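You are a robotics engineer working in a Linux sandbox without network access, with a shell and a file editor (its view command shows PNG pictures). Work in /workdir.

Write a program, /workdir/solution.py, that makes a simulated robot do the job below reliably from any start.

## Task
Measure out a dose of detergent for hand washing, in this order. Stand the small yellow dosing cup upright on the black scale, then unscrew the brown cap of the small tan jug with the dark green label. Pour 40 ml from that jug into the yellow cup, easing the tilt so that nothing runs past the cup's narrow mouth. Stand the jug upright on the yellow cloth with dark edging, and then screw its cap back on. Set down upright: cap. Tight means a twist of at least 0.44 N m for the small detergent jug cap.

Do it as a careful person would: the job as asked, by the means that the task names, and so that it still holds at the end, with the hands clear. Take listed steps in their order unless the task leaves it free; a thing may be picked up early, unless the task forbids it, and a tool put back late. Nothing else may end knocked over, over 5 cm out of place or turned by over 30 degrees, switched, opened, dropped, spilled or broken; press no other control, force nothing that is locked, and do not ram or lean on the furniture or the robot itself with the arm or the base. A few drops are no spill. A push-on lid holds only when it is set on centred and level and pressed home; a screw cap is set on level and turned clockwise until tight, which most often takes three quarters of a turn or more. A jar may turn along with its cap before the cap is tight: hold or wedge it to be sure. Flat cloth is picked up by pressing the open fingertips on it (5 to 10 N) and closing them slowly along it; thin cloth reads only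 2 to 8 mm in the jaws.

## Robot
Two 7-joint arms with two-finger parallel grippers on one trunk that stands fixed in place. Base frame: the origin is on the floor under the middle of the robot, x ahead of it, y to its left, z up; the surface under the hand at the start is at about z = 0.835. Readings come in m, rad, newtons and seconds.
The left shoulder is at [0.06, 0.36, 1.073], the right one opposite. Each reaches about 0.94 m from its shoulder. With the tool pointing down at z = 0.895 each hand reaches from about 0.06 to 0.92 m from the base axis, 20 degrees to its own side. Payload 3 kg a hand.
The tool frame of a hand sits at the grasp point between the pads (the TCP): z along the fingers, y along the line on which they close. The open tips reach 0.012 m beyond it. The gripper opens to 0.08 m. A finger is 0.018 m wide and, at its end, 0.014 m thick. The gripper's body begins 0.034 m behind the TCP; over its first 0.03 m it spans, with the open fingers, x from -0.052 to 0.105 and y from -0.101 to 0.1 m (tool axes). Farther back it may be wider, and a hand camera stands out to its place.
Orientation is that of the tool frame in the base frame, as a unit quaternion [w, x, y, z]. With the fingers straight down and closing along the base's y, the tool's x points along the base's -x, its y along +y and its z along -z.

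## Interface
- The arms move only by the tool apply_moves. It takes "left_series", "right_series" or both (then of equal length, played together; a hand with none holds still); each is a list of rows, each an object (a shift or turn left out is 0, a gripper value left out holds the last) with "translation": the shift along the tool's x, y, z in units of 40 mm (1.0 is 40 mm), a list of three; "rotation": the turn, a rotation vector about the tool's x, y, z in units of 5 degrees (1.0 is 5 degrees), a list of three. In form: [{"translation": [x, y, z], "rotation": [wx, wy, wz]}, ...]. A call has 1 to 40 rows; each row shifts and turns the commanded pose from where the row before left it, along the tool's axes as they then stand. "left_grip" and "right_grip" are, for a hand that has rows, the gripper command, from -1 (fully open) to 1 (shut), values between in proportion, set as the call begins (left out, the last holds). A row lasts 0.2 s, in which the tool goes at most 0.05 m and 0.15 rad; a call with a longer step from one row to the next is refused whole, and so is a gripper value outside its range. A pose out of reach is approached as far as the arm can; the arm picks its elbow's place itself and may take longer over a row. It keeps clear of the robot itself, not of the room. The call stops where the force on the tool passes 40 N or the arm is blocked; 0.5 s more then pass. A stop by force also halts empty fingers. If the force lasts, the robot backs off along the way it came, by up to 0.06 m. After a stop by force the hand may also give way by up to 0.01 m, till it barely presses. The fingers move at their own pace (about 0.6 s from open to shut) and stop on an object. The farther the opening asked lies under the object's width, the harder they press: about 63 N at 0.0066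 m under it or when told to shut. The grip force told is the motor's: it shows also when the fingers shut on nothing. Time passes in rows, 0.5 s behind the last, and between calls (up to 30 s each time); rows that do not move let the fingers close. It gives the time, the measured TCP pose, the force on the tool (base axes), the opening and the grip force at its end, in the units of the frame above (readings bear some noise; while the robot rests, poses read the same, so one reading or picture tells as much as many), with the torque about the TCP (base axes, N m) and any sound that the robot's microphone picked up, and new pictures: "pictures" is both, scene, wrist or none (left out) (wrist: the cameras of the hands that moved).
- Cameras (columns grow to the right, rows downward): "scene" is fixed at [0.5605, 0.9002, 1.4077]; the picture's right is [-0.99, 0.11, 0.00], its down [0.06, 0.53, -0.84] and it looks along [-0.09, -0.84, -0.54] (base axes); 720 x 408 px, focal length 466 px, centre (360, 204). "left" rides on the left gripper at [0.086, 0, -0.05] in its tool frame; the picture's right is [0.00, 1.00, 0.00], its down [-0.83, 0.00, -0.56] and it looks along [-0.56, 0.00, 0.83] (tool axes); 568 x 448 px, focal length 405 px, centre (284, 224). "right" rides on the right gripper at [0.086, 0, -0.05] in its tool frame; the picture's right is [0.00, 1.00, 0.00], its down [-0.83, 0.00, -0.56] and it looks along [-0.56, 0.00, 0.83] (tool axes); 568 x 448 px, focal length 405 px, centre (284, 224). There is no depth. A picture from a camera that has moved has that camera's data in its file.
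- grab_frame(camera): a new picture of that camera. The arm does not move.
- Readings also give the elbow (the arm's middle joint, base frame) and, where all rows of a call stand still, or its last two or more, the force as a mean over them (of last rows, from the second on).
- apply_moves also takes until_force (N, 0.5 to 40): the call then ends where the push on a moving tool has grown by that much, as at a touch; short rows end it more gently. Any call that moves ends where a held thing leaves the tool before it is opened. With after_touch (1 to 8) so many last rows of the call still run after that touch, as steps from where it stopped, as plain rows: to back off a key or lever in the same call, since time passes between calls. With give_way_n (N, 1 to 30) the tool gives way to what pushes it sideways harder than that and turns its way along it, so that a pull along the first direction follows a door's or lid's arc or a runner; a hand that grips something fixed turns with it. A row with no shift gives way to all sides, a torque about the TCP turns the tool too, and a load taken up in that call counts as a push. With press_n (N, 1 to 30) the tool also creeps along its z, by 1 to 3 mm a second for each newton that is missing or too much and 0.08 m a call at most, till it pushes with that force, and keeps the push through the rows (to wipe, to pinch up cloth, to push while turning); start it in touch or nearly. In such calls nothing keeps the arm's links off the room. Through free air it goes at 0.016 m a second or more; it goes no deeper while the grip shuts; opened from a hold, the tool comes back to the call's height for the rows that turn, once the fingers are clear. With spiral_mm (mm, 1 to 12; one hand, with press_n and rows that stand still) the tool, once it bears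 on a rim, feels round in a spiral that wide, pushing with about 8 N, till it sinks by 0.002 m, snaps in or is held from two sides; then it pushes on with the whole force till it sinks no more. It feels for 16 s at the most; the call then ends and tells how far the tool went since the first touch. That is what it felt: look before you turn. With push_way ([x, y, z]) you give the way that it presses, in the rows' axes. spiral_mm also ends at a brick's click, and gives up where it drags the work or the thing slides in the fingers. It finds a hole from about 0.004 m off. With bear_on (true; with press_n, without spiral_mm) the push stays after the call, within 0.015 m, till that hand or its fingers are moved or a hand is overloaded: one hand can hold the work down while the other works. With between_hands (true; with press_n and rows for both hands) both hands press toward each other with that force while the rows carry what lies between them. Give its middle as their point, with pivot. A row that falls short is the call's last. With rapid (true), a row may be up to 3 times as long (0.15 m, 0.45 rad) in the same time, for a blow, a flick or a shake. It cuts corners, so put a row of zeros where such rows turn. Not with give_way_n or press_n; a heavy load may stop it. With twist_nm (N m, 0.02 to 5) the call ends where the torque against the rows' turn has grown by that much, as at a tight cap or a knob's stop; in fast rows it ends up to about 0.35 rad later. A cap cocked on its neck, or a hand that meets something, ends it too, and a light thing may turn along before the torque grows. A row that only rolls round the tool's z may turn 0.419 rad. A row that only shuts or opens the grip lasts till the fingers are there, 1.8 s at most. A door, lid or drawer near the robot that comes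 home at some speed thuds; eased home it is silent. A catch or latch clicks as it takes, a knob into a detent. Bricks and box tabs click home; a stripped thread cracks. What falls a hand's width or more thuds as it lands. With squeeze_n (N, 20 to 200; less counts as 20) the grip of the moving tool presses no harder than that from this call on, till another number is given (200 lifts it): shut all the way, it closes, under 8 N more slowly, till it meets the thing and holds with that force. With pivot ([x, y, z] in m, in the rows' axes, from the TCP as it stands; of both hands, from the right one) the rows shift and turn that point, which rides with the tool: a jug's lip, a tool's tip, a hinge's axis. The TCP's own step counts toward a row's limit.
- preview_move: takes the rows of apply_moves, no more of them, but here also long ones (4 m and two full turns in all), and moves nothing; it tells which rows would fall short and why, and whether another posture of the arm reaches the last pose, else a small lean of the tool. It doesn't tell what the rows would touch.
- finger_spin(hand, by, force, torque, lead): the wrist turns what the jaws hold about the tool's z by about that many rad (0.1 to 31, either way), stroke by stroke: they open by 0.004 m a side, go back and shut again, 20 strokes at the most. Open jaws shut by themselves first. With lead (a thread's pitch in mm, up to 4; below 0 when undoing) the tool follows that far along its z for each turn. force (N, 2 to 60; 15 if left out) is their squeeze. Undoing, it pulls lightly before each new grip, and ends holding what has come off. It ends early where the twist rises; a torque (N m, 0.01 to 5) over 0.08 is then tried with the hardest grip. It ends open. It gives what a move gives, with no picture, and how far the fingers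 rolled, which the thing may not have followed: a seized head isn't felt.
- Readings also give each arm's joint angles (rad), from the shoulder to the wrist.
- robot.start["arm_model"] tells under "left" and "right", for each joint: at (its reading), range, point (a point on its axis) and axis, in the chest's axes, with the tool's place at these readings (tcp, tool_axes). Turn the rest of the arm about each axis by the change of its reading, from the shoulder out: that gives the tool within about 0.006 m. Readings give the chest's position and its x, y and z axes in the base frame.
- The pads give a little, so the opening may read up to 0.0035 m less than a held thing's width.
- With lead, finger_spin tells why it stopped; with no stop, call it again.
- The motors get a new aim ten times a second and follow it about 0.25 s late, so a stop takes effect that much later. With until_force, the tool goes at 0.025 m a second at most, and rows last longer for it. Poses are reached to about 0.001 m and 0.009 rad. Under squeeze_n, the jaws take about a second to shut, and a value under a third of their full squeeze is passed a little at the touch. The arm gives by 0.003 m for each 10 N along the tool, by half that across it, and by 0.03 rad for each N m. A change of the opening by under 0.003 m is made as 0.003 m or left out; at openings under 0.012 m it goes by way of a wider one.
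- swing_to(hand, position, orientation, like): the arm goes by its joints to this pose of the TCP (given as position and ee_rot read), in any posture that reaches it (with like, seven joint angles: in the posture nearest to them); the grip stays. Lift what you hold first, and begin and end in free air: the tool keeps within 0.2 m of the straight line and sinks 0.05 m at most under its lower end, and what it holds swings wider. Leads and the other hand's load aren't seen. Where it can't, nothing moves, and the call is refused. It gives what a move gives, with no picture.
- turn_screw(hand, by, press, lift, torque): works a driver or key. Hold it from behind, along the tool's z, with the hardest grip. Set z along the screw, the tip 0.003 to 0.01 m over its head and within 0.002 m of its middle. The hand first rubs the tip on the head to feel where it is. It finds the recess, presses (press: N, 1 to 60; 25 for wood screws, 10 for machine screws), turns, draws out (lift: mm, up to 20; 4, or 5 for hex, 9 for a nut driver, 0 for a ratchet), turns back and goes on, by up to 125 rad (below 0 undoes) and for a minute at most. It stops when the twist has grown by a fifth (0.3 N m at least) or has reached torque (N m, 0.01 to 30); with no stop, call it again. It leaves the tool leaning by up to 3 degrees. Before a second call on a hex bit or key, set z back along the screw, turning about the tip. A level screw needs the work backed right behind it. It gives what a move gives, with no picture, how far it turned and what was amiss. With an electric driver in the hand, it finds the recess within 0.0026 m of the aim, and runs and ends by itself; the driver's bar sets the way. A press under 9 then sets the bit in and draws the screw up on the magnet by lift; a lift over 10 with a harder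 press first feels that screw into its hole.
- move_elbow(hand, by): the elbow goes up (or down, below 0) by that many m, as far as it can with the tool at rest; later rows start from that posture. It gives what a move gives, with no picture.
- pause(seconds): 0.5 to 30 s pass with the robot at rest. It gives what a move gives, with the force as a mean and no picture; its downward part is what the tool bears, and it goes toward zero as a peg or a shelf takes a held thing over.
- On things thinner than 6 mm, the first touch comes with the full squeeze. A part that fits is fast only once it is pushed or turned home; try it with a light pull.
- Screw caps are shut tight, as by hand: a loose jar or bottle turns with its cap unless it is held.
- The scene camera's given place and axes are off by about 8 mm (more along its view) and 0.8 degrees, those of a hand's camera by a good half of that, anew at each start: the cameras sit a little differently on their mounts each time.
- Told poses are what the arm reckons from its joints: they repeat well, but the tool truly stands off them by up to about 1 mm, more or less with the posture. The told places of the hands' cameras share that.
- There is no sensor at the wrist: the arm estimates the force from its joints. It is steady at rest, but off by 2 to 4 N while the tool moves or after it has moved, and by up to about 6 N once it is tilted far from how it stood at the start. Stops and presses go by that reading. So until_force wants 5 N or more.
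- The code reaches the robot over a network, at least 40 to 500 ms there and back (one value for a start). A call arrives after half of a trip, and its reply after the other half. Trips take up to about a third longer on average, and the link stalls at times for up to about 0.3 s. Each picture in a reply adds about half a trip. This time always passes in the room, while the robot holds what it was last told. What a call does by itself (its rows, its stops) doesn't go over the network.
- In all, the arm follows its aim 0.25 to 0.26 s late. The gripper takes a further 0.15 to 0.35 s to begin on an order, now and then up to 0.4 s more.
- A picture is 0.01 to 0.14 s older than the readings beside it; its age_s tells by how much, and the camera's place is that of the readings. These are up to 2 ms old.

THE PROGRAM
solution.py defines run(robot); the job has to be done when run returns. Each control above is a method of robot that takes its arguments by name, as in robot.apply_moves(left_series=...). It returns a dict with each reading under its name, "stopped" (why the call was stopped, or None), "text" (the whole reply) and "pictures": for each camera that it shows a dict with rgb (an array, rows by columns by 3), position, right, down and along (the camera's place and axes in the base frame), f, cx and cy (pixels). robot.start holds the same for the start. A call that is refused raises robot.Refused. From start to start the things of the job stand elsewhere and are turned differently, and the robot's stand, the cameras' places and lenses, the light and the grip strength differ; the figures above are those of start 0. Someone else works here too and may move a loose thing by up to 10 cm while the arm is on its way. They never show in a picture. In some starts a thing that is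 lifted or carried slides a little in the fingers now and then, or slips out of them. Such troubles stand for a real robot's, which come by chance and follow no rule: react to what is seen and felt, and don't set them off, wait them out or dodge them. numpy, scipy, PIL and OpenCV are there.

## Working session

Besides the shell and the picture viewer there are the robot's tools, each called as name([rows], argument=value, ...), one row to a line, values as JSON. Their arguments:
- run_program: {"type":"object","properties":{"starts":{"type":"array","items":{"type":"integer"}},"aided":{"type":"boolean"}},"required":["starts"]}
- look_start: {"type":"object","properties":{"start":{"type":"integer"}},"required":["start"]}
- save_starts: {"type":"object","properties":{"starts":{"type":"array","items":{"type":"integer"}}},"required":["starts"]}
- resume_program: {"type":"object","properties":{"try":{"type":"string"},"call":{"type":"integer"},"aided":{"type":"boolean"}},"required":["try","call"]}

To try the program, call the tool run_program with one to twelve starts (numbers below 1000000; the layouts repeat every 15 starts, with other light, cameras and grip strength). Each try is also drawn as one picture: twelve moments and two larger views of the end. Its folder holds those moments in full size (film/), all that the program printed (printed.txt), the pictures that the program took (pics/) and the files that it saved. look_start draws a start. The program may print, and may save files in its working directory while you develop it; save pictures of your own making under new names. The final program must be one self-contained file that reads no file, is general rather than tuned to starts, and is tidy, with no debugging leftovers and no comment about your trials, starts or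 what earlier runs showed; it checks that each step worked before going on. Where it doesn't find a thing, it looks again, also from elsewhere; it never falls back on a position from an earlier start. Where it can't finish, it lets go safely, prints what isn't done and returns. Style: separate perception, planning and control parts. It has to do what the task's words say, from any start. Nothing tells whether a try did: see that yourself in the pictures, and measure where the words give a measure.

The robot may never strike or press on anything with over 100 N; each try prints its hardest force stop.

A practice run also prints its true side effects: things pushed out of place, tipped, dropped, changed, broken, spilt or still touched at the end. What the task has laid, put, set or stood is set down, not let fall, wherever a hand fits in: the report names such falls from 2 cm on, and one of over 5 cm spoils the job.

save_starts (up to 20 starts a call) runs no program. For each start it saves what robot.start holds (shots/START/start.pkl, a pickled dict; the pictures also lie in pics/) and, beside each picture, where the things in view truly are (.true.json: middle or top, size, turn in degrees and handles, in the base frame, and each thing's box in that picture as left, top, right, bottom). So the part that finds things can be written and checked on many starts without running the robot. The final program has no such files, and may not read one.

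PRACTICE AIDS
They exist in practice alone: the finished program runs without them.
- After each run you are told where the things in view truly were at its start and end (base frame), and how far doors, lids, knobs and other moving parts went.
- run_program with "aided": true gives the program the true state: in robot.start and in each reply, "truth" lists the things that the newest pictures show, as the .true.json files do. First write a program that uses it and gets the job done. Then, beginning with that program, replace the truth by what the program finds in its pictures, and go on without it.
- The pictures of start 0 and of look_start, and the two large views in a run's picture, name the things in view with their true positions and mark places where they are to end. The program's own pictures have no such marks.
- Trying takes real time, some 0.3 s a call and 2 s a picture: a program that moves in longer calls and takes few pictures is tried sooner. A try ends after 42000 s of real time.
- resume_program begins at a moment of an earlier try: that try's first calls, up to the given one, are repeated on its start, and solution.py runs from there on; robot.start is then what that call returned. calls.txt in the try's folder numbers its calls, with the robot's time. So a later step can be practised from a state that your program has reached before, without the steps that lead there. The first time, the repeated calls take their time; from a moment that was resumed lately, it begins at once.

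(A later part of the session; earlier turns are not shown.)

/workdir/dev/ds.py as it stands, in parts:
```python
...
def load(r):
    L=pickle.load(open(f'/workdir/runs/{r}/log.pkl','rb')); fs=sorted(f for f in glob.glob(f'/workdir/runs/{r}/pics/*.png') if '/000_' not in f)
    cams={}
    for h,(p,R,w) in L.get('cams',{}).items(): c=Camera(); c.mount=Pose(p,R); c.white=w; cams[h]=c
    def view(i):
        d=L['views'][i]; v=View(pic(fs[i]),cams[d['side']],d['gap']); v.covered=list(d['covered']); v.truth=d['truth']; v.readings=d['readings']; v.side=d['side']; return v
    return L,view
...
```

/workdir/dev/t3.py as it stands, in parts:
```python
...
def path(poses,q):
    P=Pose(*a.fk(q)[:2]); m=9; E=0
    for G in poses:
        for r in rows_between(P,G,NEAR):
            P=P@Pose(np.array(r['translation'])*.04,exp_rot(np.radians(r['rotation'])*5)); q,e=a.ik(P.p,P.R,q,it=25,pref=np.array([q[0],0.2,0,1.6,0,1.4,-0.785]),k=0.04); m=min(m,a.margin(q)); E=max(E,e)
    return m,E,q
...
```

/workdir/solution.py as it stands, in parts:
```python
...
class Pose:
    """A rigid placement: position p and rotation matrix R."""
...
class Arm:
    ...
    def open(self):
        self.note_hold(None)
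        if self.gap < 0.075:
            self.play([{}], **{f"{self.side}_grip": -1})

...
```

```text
truly, at the start (base frame, m): dosing cap middle [0.458, 0.284, 0.864], turned -159.0 degrees; powder scale pan top [0.548, 0.45, 0.853], turned -90.0 degrees; small detergent jug middle [0.486, 0.161, 0.923], turned 3.0 degrees; microfibre cloth middle [0.551, 0.03, 0.844], its own corners [[0.499, -0.021, 0.838], [0.665, 0.006, 0.841], [0.605, 0.101, 0.839], [0.441, 0.08, 0.838]], 45% lying open; spray can cap middle [0.522, -0.142, 0.968], turned 70.0 degrees; face mist nozzle middle [0.522, -0.142, 0.964], slid to -0.0 (shut 0.0, open 0.004); small detergent jug cap middle [0.468, 0.16, 1.019], turned 3.0 degrees; spray can middle [0.522, -0.142, 0.895], turned 70.0 degrees; powder scale tare button middle [0.444, 0.395, 0.854], slid to -0.0 (shut 0.0, open 0.002); powder scale middle [0.53, 0.45, 0.844], turned -90.0 degrees; hand wash bottle pump middle [0.79, 0.485, 0.996], slid to -0.0 (shut 0.0, open 0.013); spray bottle middle [0.82, 0.17, 0.97], turned 110.0 degrees; soap bar middle [0.8, 0.075, 0.848], turned -10.0 degrees; big detergent jug middle [0.473, -0.341, 0.952], turned -97.0 degrees; sponge middle [0.69, 0.25, 0.851]
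truly, at the end (base frame, m): dosing cap middle [0.546, 0.451, 0.882], turned -160.0 degrees; small detergent jug middle [0.54, 0.012, 0.935], turned -70.0 degrees; microfibre cloth middle [0.551, 0.03, 0.843], its own corners [[0.499, -0.02, 0.838], [0.665, 0.007, 0.841], [0.605, 0.1, 0.839], [0.441, 0.08, 0.838]], 45% lying open; detergent jug cap middle [0.477, -0.312, 1.076], turned -97.0 degrees; big detergent jug middle [0.473, -0.341, 0.952], turned -97.0 degrees; spray can cap middle [0.522, -0.142, 0.968], turned 70.0 degrees; face mist nozzle middle [0.522, -0.142, 0.964], slid to -0.0 (shut 0.0, open 0.004); powder scale middle [0.53, 0.45, 0.844], turned -90.0 degrees; powder scale tare button middle [0.444, 0.395, 0.854], slid to -0.0 (shut 0.0, open 0.002); spray can middle [0.522, -0.142, 0.895], turned 70.0 degrees; hand wash bottle pump middle [0.79, 0.485, 0.996], slid to -0.0 (shut 0.0, open 0.013); small detergent jug cap middle [0.533, 0.029, 1.031], turned 171.0 degrees
truly, parts that move: face mist nozzle slides from 0 (shut) to 4 (open) mm: -0 at the start, -0 to -0 on the way, -0 at the end; powder scale tare button slides from 0 (shut) to 2 (open) mm: -0 at the start, -0 to -0 on the way, -0 at the end; hand wash bottle pump slides from 0 (shut) to 13 (open) mm: -0 at the start, -0 to -0 on the way, -0 at the end; wax warmer dial turns from 0 (shut) to 120 (open) degrees: 0 at the start, 0 to 0 on the way, 0 at the end; wax warmer lid turns from 0 (shut) to 105 (open) degrees: -0 at the start, -0 to -0 on the way, -0 at the end; electric toothbrush power button slides from 0 (shut) to 2 (open) mm: -0 at the start, -0 to -0 on the way, -0 at the end
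The scale shows 41 g more than with the empty cup: 39.0 ml.
The job is done.
steps [(20, 26), (37, 60), (65, 142), (76, 170), (212, 268), (236, 318), (259, 386), (274, 411)]

start 43: the program ran to its end; ended at 385 s after 218 calls; force stops 0; side effects: small detergent/cap tipped; small detergent/cap on the floor; picture: runs/032_start43/film.png
truly, at the start (base frame, m): dosing cap middle [0.424, 0.235, 0.864], turned 109.0 degrees; powder scale pan top [0.548, 0.4, 0.853], turned -90.0 degrees; small detergent jug middle [0.432, 0.133, 0.923], turned -2.0 degrees; microfibre cloth middle [0.551, -0.02, 0.844], its own corners [[0.499, -0.071, 0.838], [0.665, -0.044, 0.841], [0.605, 0.051, 0.839], [0.441, 0.03, 0.838]], 45% lying open; small detergent jug cap middle [0.414, 0.133, 1.019], turned -2.0 degrees; spray can cap middle [0.522, -0.192, 0.968], turned 70.0 degrees; face mist nozzle middle [0.522, -0.192, 0.964], slid to -0.0 (shut 0.0, open 0.004); detergent jug cap middle [0.477, -0.362, 1.076], turned -97.0 degrees; spray can middle [0.522, -0.192, 0.895], turned 70.0 degrees; hand wash bottle pump middle [0.79, 0.435, 0.996], slid to -0.0 (shut 0.0, open 0.013); spray bottle trigger middle [0.833, 0.086, 1.06], turned to -0.0 degrees (shut 0.0, open 20.0); powder scale middle [0.53, 0.4, 0.844], turned -90.0 degrees; powder scale tare button middle [0.444, 0.345, 0.854], slid to -0.0 (shut 0.0, open 0.002)
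truly, at the end (base frame, m): dosing cap middle [0.549, 0.401, 0.882], turned 109.0 degrees; powder scale pan top [0.548, 0.4, 0.853], turned -90.0 degrees; small detergent jug middle [0.483, 0.562, 0.923], turned -75.0 degrees; microfibre cloth middle [0.551, -0.02, 0.844], its own corners [[0.499, -0.071, 0.838], [0.665, -0.044, 0.841], [0.605, 0.051, 0.839], [0.441, 0.03, 0.838]], 45% lying open; detergent jug cap middle [0.477, -0.362, 1.076], turned -97.0 degrees; spray can cap middle [0.522, -0.192, 0.968], turned 70.0 degrees; face mist nozzle middle [0.522, -0.192, 0.964], slid to -0.0 (shut 0.0, open 0.004); big detergent jug middle [0.473, -0.391, 0.952], turned -97.0 degrees; spray can middle [0.522, -0.192, 0.895], turned 70.0 degrees; powder scale middle [0.53, 0.4, 0.844], turned -90.0 degrees; powder scale tare button middle [0.444, 0.345, 0.854], slid to -0.0 (shut 0.0, open 0.002)
truly, parts that move: face mist nozzle slides from 0 (shut) to 4 (open) mm: -0 at the start, -0 to -0 on the way, -0 at the end; hand wash bottle pump slides from 0 (shut) to 13 (open) mm: -0 at the start, -0 to -0 on the way, -0 at the end; spray bottle trigger turns from 0 (shut) to 20 (open) degrees: -0 at the start, -0 to -0 on the way, -0 at the end; powder scale tare button slides from 0 (shut) to 2 (open) mm: -0 at the start, -0 to -0 on the way, -0 at the end; electric toothbrush power button slides from 0 (shut) to 2 (open) mm: -0 at the start, -0 to -0 on the way, -0 at the end; wax warmer dial turns from 0 (shut) to 120 (open) degrees: 0 at the start, 0 to 0 on the way, 0 at the end; basin tap lever turns from 0 (shut) to 28 (open) degrees: -0 at the start, -0 to -0 on the way, -0 at the end; make-up drawer slides from 0 (shut) to 608 (open) mm: 0 at the start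, 0 to 0 on the way, 0 at the end
  call 67 apply_moves 158.2 stopped in row 21 (right hand): the held thing left the tool; the commanded pose is now the measured one {'heard': 'thud, thud, thud, thud'} ['stand', 'set_down', 'move']
Trouble: the cap slipped out of the right hand
  call 68 apply_moves 159.9 None {'heard': 'thud, thud'} ['recover', 'withdraw', 'open']
  none: find CAP_LOOK v 21 ['seek', 'search'] None
  none: find CAP_LOOK v 24 ['seek', 'search'] None
  none: find CAP_LOOK v 27 ['seek', 'search'] None
  none: find CAP_LOOK v 30 ['seek', 'search'] None
  none: find CAP_LOOK v 33 ['seek', 'search'] None
  none: find CAP_LOOK v 36 ['seek', 'search'] None
Trouble: the cap wasn't found
  none: find CAP_LOOK v 39 ['seek', 'search'] None
  none: find CAP_LOOK v 42 ['seek', 'search'] None
  none: find CAP_LOOK v 45 ['seek', 'search'] None
  none: find CAP_LOOK v 48 ['seek', 'search'] None
  none: find CAP_LOOK v 51 ['seek', 'search'] None
  none: find CAP_LOOK v 54 ['seek', 'search'] None
Trouble: the cap wasn't found
  none: find CAP_LOOK v 57 ['seek', 'search'] None
  none: find CAP_LOOK v 60 ['seek', 'search'] None
  none: find CAP_LOOK v 63 ['seek', 'search'] None
  none: find CAP_LOOK v 66 ['seek', 'search'] None
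  none: find CAP_LOOK v 69 ['seek', 'search'] None
  none: find CAP_LOOK v 72 ['seek', 'search'] None
Trouble: the cap wasn't found
  none: find CAP_LOOK v 75 ['seek', 'search'] None
  none: find CAP_LOOK v 78 ['seek', 'search'] None
  none: find CAP_LOOK v 81 ['seek', 'search'] None
  none: find CAP_LOOK v 84 ['seek', 'search'] None
  none: find CAP_LOOK v 87 ['seek', 'search'] None
  none: find CAP_LOOK v 90 ['seek', 'search'] None
Trouble: the cap wasn't found
Not done: set the cap down upright; pour 40 ml; stand the jug on the cloth; screw the cap back on; check the result.
steps [(20, 25), (37, 61), (65, 145), (213, 371)]

start 44: the program ran to its end; ended at 616 s after 486 calls; force stops 0; side effects: small detergent/cap tipped; picture: runs/032_start44/film.png
truly, at the start (base frame, m): dosing cap middle [0.563, 0.311, 0.864], turned 173.0 degrees; powder scale pan top [0.548, 0.5, 0.853], turned -90.0 degrees; small detergent jug middle [0.452, 0.198, 0.923], turned 36.0 degrees; microfibre cloth middle [0.551, 0.08, 0.844], its own corners [[0.499, 0.029, 0.838], [0.665, 0.056, 0.841], [0.605, 0.151, 0.839], [0.441, 0.13, 0.838]], 45% lying open; small detergent jug cap middle [0.437, 0.187, 1.019], turned 36.0 degrees; spray can cap middle [0.522, -0.092, 0.968], turned 70.0 degrees; face mist nozzle middle [0.522, -0.092, 0.964], slid to -0.0 (shut 0.0, open 0.004); detergent jug cap middle [0.477, -0.262, 1.076], turned -97.0 degrees; powder scale tare button middle [0.444, 0.445, 0.854], slid to -0.0 (shut 0.0, open 0.002); powder scale middle [0.53, 0.5, 0.844], turned -90.0 degrees; spray can middle [0.522, -0.092, 0.895], turned 70.0 degrees; hand wash bottle pump middle [0.79, 0.535, 0.996], slid to -0.0 (shut 0.0, open 0.013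); spray bottle trigger middle [0.833, 0.185, 1.06], turned to -0.0 degrees (shut 0.0, open 20.0); wax tin middle [0.72, 0.46, 0.848], turned -90.0 degrees; sponge middle [0.69, 0.3, 0.851]; wax tin middle [0.732, 0.395, 0.848], turned -90.0 degrees
truly, at the end (base frame, m): dosing cap middle [0.547, 0.501, 0.882], turned 173.0 degrees; powder scale pan top [0.548, 0.5, 0.853], turned -90.0 degrees; small detergent jug middle [0.485, 0.661, 0.923], turned -75.0 degrees; microfibre cloth middle [0.551, 0.08, 0.844], its own corners [[0.499, 0.029, 0.838], [0.665, 0.056, 0.841], [0.605, 0.151, 0.84], [0.44, 0.13, 0.838]], 45% lying open; detergent jug cap middle [0.477, -0.262, 1.076], turned -97.0 degrees; big detergent jug middle [0.473, -0.291, 0.952], turned -97.0 degrees; powder scale tare button middle [0.444, 0.445, 0.854], slid to -0.0 (shut 0.0, open 0.002); spray can cap middle [0.522, -0.092, 0.968], turned 70.0 degrees; powder scale middle [0.53, 0.5, 0.844], turned -90.0 degrees; face mist nozzle middle [0.522, -0.092, 0.964], slid to -0.0 (shut 0.0, open 0.004); spray can middle [0.522, -0.092, 0.895], turned 70.0 degrees
truly, parts that move: face mist nozzle slides from 0 (shut) to 4 (open) mm: -0 at the start, -0 to -0 on the way, -0 at the end; powder scale tare button slides from 0 (shut) to 2 (open) mm: -0 at the start, -0 to -0 on the way, -0 at the end; hand wash bottle pump slides from 0 (shut) to 13 (open) mm: -0 at the start, -0 to -0 on the way, -0 at the end; spray bottle trigger turns from 0 (shut) to 20 (open) degrees: -0 at the start, -0 to -0 on the way, -0 at the end; wax warmer dial turns from 0 (shut) to 120 (open) degrees: 0 at the start, 0 to 0 on the way, 0 at the end; wax warmer lid turns from 0 (shut) to 105 (open) degrees: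 -0 at the start, -0 to -0 on the way, -0 at the end; electric toothbrush power button slides from 0 (shut) to 2 (open) mm: -0 at the start, -0 to -0 on the way, -0 at the end
  call 278 apply_moves 329.2 stopped in row 8 (right hand): the held thing left the tool; the commanded pose is now the measured one {'heard': 'thud'} ['carry_jug', 'travel', 'move']
Trouble: the cap slipped out of the right hand
  none: confirm CAP_LOOK v 127 ['close_in', 'recognise'] None
  none: confirm CAP_LOOK v 132 ['close_in', 'recognise'] None
  none: confirm CAP_LOOK v 137 ['close_in', 'recognise'] None
  none: confirm CAP_LOOK v 142 ['close_in', 'recognise'] None
Trouble: the cap couldn't be made out from near by
  none: confirm CAP_LOOK v 150 ['close_in', 'recognise'] None
  none: confirm CAP_LOOK v 155 ['close_in', 'recognise'] None
  none: confirm CAP_LOOK v 160 ['close_in', 'recognise'] None
  none: confirm CAP_LOOK v 165 ['close_in', 'recognise'] None
Trouble: the cap couldn't be made out from near by
  none: confirm CAP_LOOK v 173 ['close_in', 'recognise'] None
  none: confirm CAP_LOOK v 178 ['close_in', 'recognise'] None
  none: confirm CAP_LOOK v 183 ['close_in', 'recognise'] None
  none: confirm CAP_LOOK v 188 ['close_in', 'recognise'] None
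Trouble: the cap couldn't be made out from near by
  none: confirm CAP_LOOK v 196 ['close_in', 'recognise'] None
  none: confirm CAP_LOOK v 201 ['close_in', 'recognise'] None
  none: confirm CAP_LOOK v 206 ['close_in', 'recognise'] None
  none: confirm CAP_LOOK v 211 ['close_in', 'recognise'] None
Trouble: the cap couldn't be made out from near by
The scale shows 42 g more than with the empty cup: 40.0 ml.
Not done: stand the jug on the cloth; screw the cap back on; check the result.
steps [(20, 22), (37, 52), (65, 133), (76, 160), (264, 307), (480, 604)]
```

```bash
cd /workdir/dev; cat lg.py; cat hook.py | head -70; python3 lg.py 032_start36 52 85 | cut -c1-260
```

```text
# lg.py run_dir [from] [to] : calls of a try
import pickle,sys,numpy as np
L=pickle.load(open(f'/workdir/runs/{sys.argv[1]}/log.pkl','rb')); a=int(sys.argv[2]) if len(sys.argv)>2 else 0; b=int(sys.argv[3]) if len(sys.argv)>3 else 9999
for n,name,args,r in L['calls']:
    if not a<=n<=b: continue
    h='left' if 'left_series' in args or args.get('hand')=='left' or args.get('camera')=='left' else 'right'
    if name=='grab_frame': print(n,'pic',h,[i for i,v in enumerate(L['views']) if v['call']==n]); continue
    if name=='preview_move': print(n,name,{k:v for k,v in r.items() if 'short' in k}); continue
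    print(n,name[:5],{k.replace('left_','L').replace('right_','R').replace('series',''):v for k,v in args.items()},'t',r.get('t'),r.get(h+'_position'),'F',r.get(h+'_contact_force'),'gap',r.get(h+'_finger_gap'),str(r.get('stopped') or '')[:70],r.get('heard',''))


# ---- dev hook
import pickle as _pk, traceback as _tb
_LOG=dict(views=[],events=[],calls=[]); _T={}
def _note(r):
    if isinstance(r.get('truth'),list):
        return {t['name']:t for t in r['truth'] if t['name'] in('dosing cap','small detergent jug','small detergent jug cap','powder scale','microfibre cloth')}
    return {}
def _where(n=3): return [f.name for f in _tb.extract_stack() if f.filename.endswith('solution.py') and f.name not in('<module>','<listcomp>','<genexpr>','<lambda>','run','attempt','_where','_lookh','g','f','confirm','find','_check','command','play','follow')][-n:]
class _Rob:
    def __init__(s,r): s._r=r; s.start=r.start; s.Refused=r.Refused; s.n=0; s.t=0
    def __getattr__(s,name):
        def f(**k):
            r=getattr(s._r,name)(**k); s.n+=1; s.t=r.get('t',s.t)
            s.truth=_note(r); _T.update(s.truth)
            _LOG['calls'].append((s.n,name,{a:(len(b) if a.endswith('series') else b) for a,b in k.items()},{**{a:b for a,b in r.items() if a not in('pictures','truth','text')},'where':_where(9)}))
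            odd={a:b for a,b in r.items() if 'sound' in a or 'hear' in a}
            if odd or (r.get('stopped') and 'until_force' not in k and name!='finger_spin'): print('  call',s.n,name,r.get('t'),r.get('stopped'),odd,_where())
            return r
        return f
_look=Arm.look
def _lookh(self):
    self._id=len(_LOG['views'])
    v=_look(self); v.id=self._id; v.truth=self.robot.truth
    _LOG['views'].append(dict(side=self.side,gap=v.gap,truth=v.truth,call=self.robot.n,step=_where(9),readings={a:b for a,b in self.readings.items() if a not in('pictures','truth','text')},covered=v.covered))
    return v
Arm.look=_lookh
def _name(look): return [n for n in('CUP_LOOK','CAP_LOOK','OPEN_JUG_LOOK','SHUT_JUG_LOOK','SCALE_LOOK') if globals()[n] is look][0]
_MID={'CUP_LOOK':('dosing cap',[0,0,.0285]),'CAP_LOOK':('small detergent jug cap',[0,0,.021]),'SCALE_LOOK':('powder scale',[.085,0,.009])}
def _check(kind,name,views,r,args):
    ids=[getattr(v,'id',len(_LOG['views'])) for v in views]
    _LOG['events'].append((kind,name,ids,[(x.p,x.R) if isinstance(x,Pose) else x for x in args],r and (r.p,r.R),_where(9)))
    T={}
    for v in views: T.update(getattr(v,'truth',None) or _R.truth)
    key,mid=_MID.get(name,('small detergent jug',[.018,0,.088])); t=T.get(key)
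    if r is None: print('  none:',kind,name,'v',ids[-1],_where(2),t and (t['centre'],t['tilt'])); return
    if t is None: return
    e=(r(np.array(mid))-t['centre'])*1e3; ey=0 if name[:3] in('CUP','CAP') or t['tilt']>20 else wrap(r.yaw-t['yaw']-90*('SCALE' in name))
    if np.linalg.norm(e)>(7 if 'aim_holds' in _where(9) else 3.5) or abs(ey)>4 or abs(r.lean-t['tilt'])>5: print('  off:',kind,name,'v',ids[-1],e.round(1).tolist(),round(float(ey),1),'lean',round(float(r.lean),1),t['tilt'],_where(2))
_find,_confirm,_fc=find,confirm,find_cloth
def find(views,thing,*a):
    r=_find(views,thing,*a); _check('find',_name(thing.look),views,r,a); return r
def confirm(views,look,*a):
    r=_confirm(views,look,*a); _check('confirm',_name(look),views,r,a); return r
def find_cloth(views,*a):
    r=_fc(views,*a); t=_T.get('microfibre cloth'); _LOG['events'].append(('cloth','cloth',[v.id for v in views],a,r and (r.p,cv2.convexHull(r.points[:,:2].astype(np.float32))),_where(9)))
    if r is None or t and np.linalg.norm((r.p-t['centre'])[:2]-[-.02,.014])>0.006: print('  cloth',r and r.p.round(3),t and t['centre'])
    return r
_read=DisplayReader.read
def _readh(self,view,scale):
    r=_read(self,view,scale); _LOG.setdefault('reads',[]).append((view.id,r,_J.tilt,_R.t,(scale.p,scale.R))); return r
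DisplayReader.read=_readh
_cal=Camera.calibrate
def _calh(self,views):
    r=_cal(self,views); _LOG.setdefault('cams',{})[_LOG['views'][views[0].id]['side']]=(self.mount.p,self.mount.R,self.white); return r
Camera.calibrate=_calh
_att=Job.attempt
def _atth(self,step):
    global _J; _J=self
    r=_att(self,step); _LOG.setdefault('steps',[]).append((step.__name__,_R.n,_R.t)); return r
Job.attempt=_atth
_run=run
def run(robot):
    global _R; _R=_Rob(robot)
    try: _run(_R)
    finally:
        _pk.dump(_LOG,open('log.pkl','wb')); print('steps',[(n,round(t)) for _,n,t in _LOG.get('steps',[])])
52 apply {'L': 11, 'until_force': 8} t 94.3 [0.4802, 0.1643, 0.939] F [0.7, 0.3, -2.2] gap 0.0796  
53 apply {'L': 1, 'Lgrip': 1, 'squeeze_n': 200} t 96.1 [0.4803, 0.1642, 0.9389] F [1.1, -0.5, -1.8] gap 0.0609  
54 apply {'R': 12} t 100.0 [0.4821, 0.1471, 1.1407] F [-0.3, 0.9, -0.6] gap 0.0799  
55 pic right [17]
56 apply {'R': 8} t 103.4 [0.4827, 0.1482, 1.1089] F [0.5, 1.2, 0.2] gap 0.0799  
57 pic right [18]
58 apply {'R': 3} t 105.2 [0.4818, 0.1473, 1.0664] F [-0.3, 0.7, 1.8] gap 0.0799  
59 apply {'R': 10, 'until_force': 8} t 108.0 [0.4819, 0.1473, 1.0296] F [-0.2, 0.0, 0.3] gap 0.0799  
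60 apply {'R': 1, 'Rgrip': 1, 'squeeze_n': 200} t 109.5 [0.4818, 0.1477, 1.0296] F [-0.3, 1.3, 0.4] gap 0.0296  
61 finge {'hand': 'right', 'by': -9, 'force': 60, 'torque': 1.5, 'lead': -3} t 133.8 [0.4826, 0.1475, 1.0392] F [-0.1, 0.6, -1.2] gap 0.0296 it has come off its thread and is still held 
62 apply {'R': 1, 'Rgrip': 1, 'squeeze_n': 20} t 135.2 [0.4827, 0.1475, 1.0391] F [-0.2, 0.5, -1.0] gap 0.0296  
63 apply {'R': 7, 'until_force': 12} t 137.0 [0.482, 0.1479, 1.0609] F [-0.7, 1.8, -0.8] gap 0.0238 stopped in row 7 (right hand): the held thing left the tool; the comma 
64 apply {'R': 1, 'Rgrip': -1} t 138.5 [0.4821, 0.1478, 1.0609] F [-0.5, 1.6, -0.8] gap 0.0796  
65 apply {'R': 5} t 140.2 [0.4817, 0.1476, 1.1306] F [0.0, 0.6, -0.3] gap 0.0796  
66 apply {'R': 26} t 146.2 [0.4818, 0.1483, 1.1415] F [-0.2, -0.5, 0.5] gap 0.0796  
67 pic right [19]
68 apply {'R': 8} t 148.8 [0.4816, 0.1483, 1.1105] F [-0.1, 0.5, 0.3] gap 0.0796  
69 pic right [20]
70 apply {'R': 3} t 150.6 [0.4829, 0.1476, 1.0681] F [-0.3, 1.0, -0.6] gap 0.0796  
71 apply {'R': 9, 'until_force': 8} t 153.1 [0.4833, 0.147, 1.0334] F [0.2, 0.5, 1.2] gap 0.0796  
72 apply {'R': 1, 'Rgrip': 1, 'squeeze_n': 200} t 154.6 [0.4832, 0.1473, 1.0337] F [0.4, 2.0, 0.7] gap 0.0292  
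73 finge {'hand': 'right', 'by': -9, 'force': 60, 'torque': 1.5, 'lead': -3} t 169.9 [0.4833, 0.148, 1.0338] F [-0.2, 0.5, -1.4] gap 0.0456 the twist at the wrist rose to the torque asked for 
74 finge {'hand': 'right', 'by': -9, 'force': 60, 'torque': 1.5, 'lead': -3} t 187.6 [0.484, 0.1474, 1.0341] F [-0.1, 0.9, -0.1] gap 0.0459 the twist at the wrist rose to the torque asked for 
75 finge {'hand': 'right', 'by': -9, 'force': 60, 'torque': 1.5, 'lead': -3} t 204.8 [0.4846, 0.1483, 1.0348] F [-0.5, 1.5, 0.5] gap 0.0452 the twist at the wrist rose to the torque asked for 
76 apply {'R': 1, 'Rgrip': -1} t 206.1 [0.4846, 0.1483, 1.0348] F [-0.5, 1.6, 0.4] gap 0.0799  
77 apply {'R': 5} t 207.8 [0.4841, 0.1483, 1.1047] F [0.9, 0.1, 0.1] gap 0.0799  
78 apply {'R': 2} t 208.9 [0.4823, 0.1489, 1.1405] F [0.3, 1.1, -0.2] gap 0.0799  
79 pic right [21]
80 apply {'R': 8} t 211.6 [0.4822, 0.1497, 1.1098] F [-0.5, 0.5, 0.4] gap 0.0799  
81 pic right [22]
82 apply {'R': 3} t 213.4 [0.4831, 0.1468, 1.0696] F [-0.4, 0.8, 0.8] gap 0.0799  
83 apply {'R': 10, 'until_force': 8} t 216.1 [0.4834, 0.1467, 1.0315] F [0.1, 0.7, -0.2] gap 0.0799  
84 apply {'R': 1, 'Rgrip': 1, 'squeeze_n': 200} t 217.7 [0.4833, 0.147, 1.0315] F [0.6, 2.7, -0.6] gap 0.0296  
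85 finge {'hand': 'right', 'by': -9, 'force': 60, 'torque': 1.5, 'lead': -3} t 232.9 [0.484, 0.1484, 1.0322] F [-0.5, 0.2, -1.2] gap 0.0452 the twist at the wrist rose to the torque asked for 
```

View /workdir/runs/032_start36/film.png

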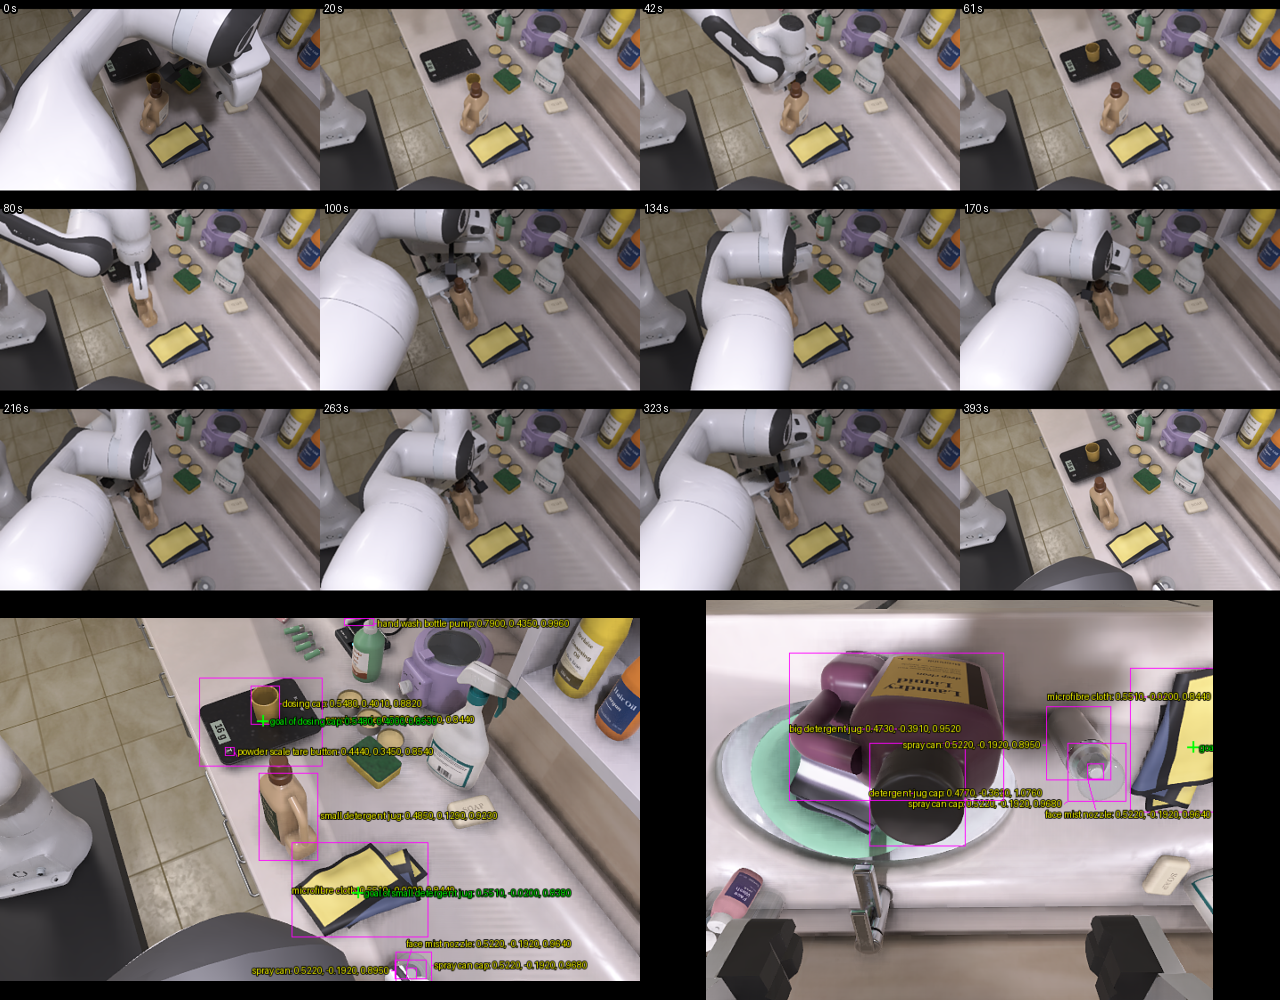

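```bash
cd /workdir/dev; cat v1.py; python3 - <<'E'
import pickle,numpy as np,sys
sys.path.insert(0,'/workdir')
import solution as S
L=pickle.load(open('/workdir/runs/032_start36/log.pkl','rb'))
jug=None
for k,n,ids,args,r,w in L['events']:
    if ids[0]>=17 and r is not None:
        p=S.Pose(*r); print(k,n,ids,p.p.round(4),round(p.lean,1),p.R[:2,2].round(3))
for n,name,a,r in L['calls']:
    if name=='finger_spin': print(n,{k:v for k,v in r.items() if k in('stopped','right_torque','right_contact_force','left_torque','left_contact_force') or not k.startswith(('left','right','chest','where'))})
E
python3 v1.py 032_start36 17 18 19 20 21 22
```

```text
# v1.py RUN ids... : pictures with the events' fitted outlines
exec(open('/workdir/dev/ds.py').read())
L,view=load(sys.argv[1]); ims=[]
for i in map(int,sys.argv[2:]):
    v=view(i); items=[]
    for e in L['events']:
        if i in e[2] and e[4] is not None:
            if e[0]=='cloth': items.append(([np.c_[e[4][1][:,0],np.full(len(e[4][1]),CLOTH_Z)]],Pose(),(255,0,255)))
            else: items.append((sum(globals()[e[1]].values(),[]),Pose(*e[4]),(0,255,255)))
    im=draw(v,items,z=1,crop=False).copy(); cv2.putText(im,str(i),(5,20),0,0.7,(255,0,0),2); ims.append(im)
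    print(i,v.side,L['views'][i]['step'][-3:],{k[-6:]:(t['centre'],t.get('tilt')) for k,t in v.truth.items() if 'jug' in k})
sheet(ims,W=1720)
confirm CAP_LOOK [17, 18] [0.4815 0.147  0.9979] 1.6 [0.026 0.009]
confirm OPEN_JUG_LOOK [17, 18] [0.4832 0.1459 0.8355] 0.6 [-0.006  0.009]
confirm CAP_LOOK [19, 20] [0.4825 0.1466 1.0008] 1.6 [0.023 0.014]
confirm OPEN_JUG_LOOK [19, 20] [0.4847 0.1453 0.8353] 0.9 [-0.009  0.013]
confirm CAP_LOOK [21, 22] [0.4825 0.1465 1.0009] 1.4 [0.024 0.008]
confirm OPEN_JUG_LOOK [21, 22] [0.4843 0.1452 0.8353] 0.7 [-0.007  0.01 ]
confirm CAP_LOOK [23, 24] [0.4826 0.1462 1.001 ] 1.4 [0.022 0.012]
confirm OPEN_JUG_LOOK [23, 24] [0.4843 0.1449 0.8353] 0.8 [-0.006  0.013]
confirm CAP_LOOK [25, 26] [0.4823 0.1462 1.0012] 1.5 [0.024 0.011]
confirm OPEN_JUG_LOOK [25, 26] [0.4853 0.1439 0.8352] 1.5 [-0.014  0.023]
61 {'stopped': 'it has come off its thread and is still held', 't': 133.8, 'left_contact_force': [1.5, 0.0, -1.4], 'left_torque': [-0.44, 0.43, 0.02], 'right_contact_force': [-0.1, 0.6, -1.2], 'right_torque': [-0.19, -0.07, -0.43], 'fingers rolled': -7.679, 'strokes': 3}
73 {'stopped': 'the twist at the wrist rose to the torque asked for', 't': 169.9, 'left_contact_force': [1.0, 2.0, -1.0], 'left_torque': [-0.37, 0.53, -0.03], 'right_contact_force': [-0.2, 0.5, -1.4], 'right_torque': [-0.16, -0.02, -0.09], 'fingers rolled': -0.646, 'strokes': 2}
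74 {'stopped': 'the twist at the wrist rose to the torque asked for', 't': 187.6, 'left_contact_force': [-0.1, -0.2, -2.8], 'left_torque': [-0.36, 0.51, -0.2], 'right_contact_force': [-0.1, 0.9, -0.1], 'right_torque': [-0.2, 0.02, -0.09], 'fingers rolled': -0.942, 'strokes': 2}
75 {'stopped': 'the twist at the wrist rose to the torque asked for', 't': 204.8, 'left_contact_force': [0.9, -1.3, -0.3], 'left_torque': [-0.28, 0.58, 0.18], 'right_contact_force': [-0.5, 1.5, 0.5], 'right_torque': [-0.24, -0.02, -0.05], 'fingers rolled': -0.977, 'strokes': 2}
85 {'stopped': 'the twist at the wrist rose to the torque asked for', 't': 232.9, 'left_contact_force': [1.6, 0.6, 0.1], 'left_torque': [-0.29, 0.56, -0.13], 'right_contact_force': [-0.5, 0.2, -1.2], 'right_torque': [-0.13, -0.17, -0.16], 'fingers rolled': -0.646, 'strokes': 2}
86 {'stopped': 'the twist at the wrist rose to the torque asked for', 't': 247.9, 'left_contact_force': [-0.1, -0.2, -2.0], 'left_torque': [-0.7, 0.57, -0.05], 'right_contact_force': [-0.1, -0.6, 0.7], 'right_torque': [-0.13, 0.01, -0.13], 'fingers rolled': -0.384, 'strokes': 2}
87 {'stopped': 'the twist at the wrist rose to the torque asked for', 't': 263.0, 'left_contact_force': [1.9, 0.8, -1.7], 'left_torque': [-0.36, 0.61, 0.04], 'right_contact_force': [-0.7, 1.0, 0.2], 'right_torque': [-0.29, 0.05, -0.06], 'fingers rolled': -0.471, 'strokes': 2}
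97 {'stopped': 'the twist at the wrist rose to the torque asked for', 't': 290.4, 'left_contact_force': [-0.1, 2.4, -0.4], 'left_torque': [-0.37, 0.6, 0.14], 'right_contact_force': [-0.6, 0.4, -0.2], 'right_torque': [-0.26, -0.15, 0.0], 'fingers rolled': -0.244, 'strokes': 2}
98 {'stopped': 'the twist at the wrist rose to the torque asked for', 't': 305.1, 'left_contact_force': [0.3, 0.4, -2.8], 'left_torque': [-0.33, 0.62, 0.1], 'right_contact_force': [0.0, 0.1, 0.5], 'right_torque': [-0.22, 0.04, -0.2], 'fingers rolled': -0.506, 'strokes': 2}
99 {'stopped': 'the twist at the wrist rose to the torque asked for', 't': 319.6, 'left_contact_force': [-0.5, 1.5, -1.4], 'left_torque': [-0.37, 0.56, 0.04], 'right_contact_force': [-0.2, 0.3, -1.2], 'right_torque': [-0.15, -0.06, -0.23], 'fingers rolled': -0.436, 'strokes': 2}
109 {'stopped': 'the twist at the wrist rose to the torque asked for', 't': 346.6, 'left_contact_force': [0.5, 1.5, -1.4], 'left_torque': [-0.16, 0.55, -0.13], 'right_contact_force': [0.7, 0.0, -0.4], 'right_torque': [-0.18, -0.02, -0.19], 'fingers rolled': -0.244, 'strokes': 2}
110 {'stopped': 'the twist at the wrist rose to the torque asked for', 't': 361.5, 'left_contact_force': [0.9, -1.2, -2.4], 'left_torque': [-0.2, 0.51, 0.14], 'right_contact_force': [-0.5, 0.4, -1.0], 'right_torque': [-0.2, -0.03, -0.12], 'fingers rolled': -0.524, 'strokes': 2}
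111 {'stopped': 'the twist at the wrist rose to the torque asked for', 't': 376.2, 'left_contact_force': [0.6, 2.3, -1.5], 'left_torque': [-0.19, 0.61, -0.27], 'right_contact_force': [-0.7, 0.4, 0.8], 'right_torque': [-0.14, -0.09, -0.11], 'fingers rolled': -0.524, 'strokes': 2}
17 right ['unscrew', 'look_at_neck', 'look_from'] {}
18 right ['unscrew', 'look_at_neck', 'look_from'] {}
19 right ['unscrew', 'look_at_neck', 'look_from'] {}
20 right ['unscrew', 'look_at_neck', 'look_from'] {}
21 right ['unscrew', 'look_at_neck', 'look_from'] {}
22 right ['unscrew', 'look_at_neck', 'look_from'] {}
```

View /workdir/view/a.png

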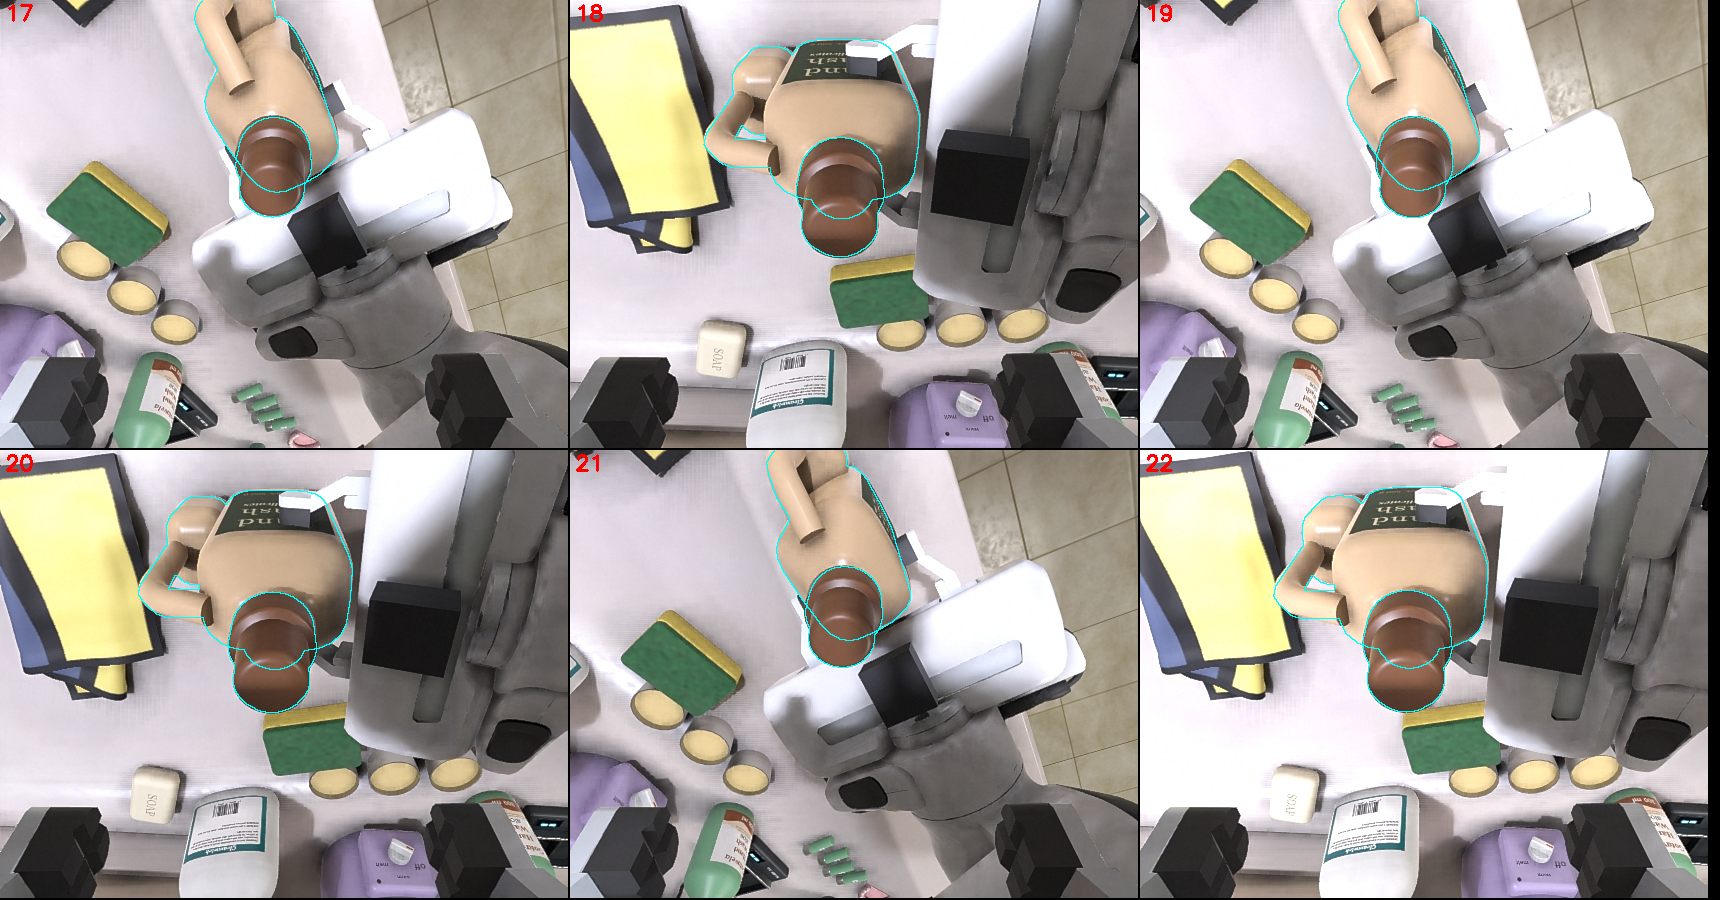

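```bash
cd /workdir/dev; cat > sl.py <<'E'
# sl.py RUN.. : the calls around each loss of a held thing
import pickle,sys,numpy as np
for run in sys.argv[1:]:
    try: L=pickle.load(open(f'/workdir/runs/{run}/log.pkl','rb'))
    except Exception as e: continue
    C=L['calls']
    for i,(n,name,a,r) in enumerate(C):
        if 'left the tool' in str(r.get('stopped')):
            h='left' if '(left' in r['stopped'] else 'right'
            p=[c for c in C[:i] if c[3].get(h+'_position')][-1][3]
            print(run,n,h,a,'t',r['t'],r['stopped'][8:18],'from',p[h+'_position'],'to',r[h+'_position'],'gap',p[h+'_finger_gap'],r[h+'_finger_gap'],'F',p[h+'_gripper_force'],r.get('heard'),r.get('where',[])[-3:])
E
python3 sl.py $(ls ../runs | grep -v '^0[0]') | cut -c1-300
```

```text
Traceback (most recent call last):
  File "/workdir/dev/sl.py", line 6, in <module>
    C=L['calls']
      ~^^^^^^^^^
TypeError: list indices must be integers or slices, not str
```

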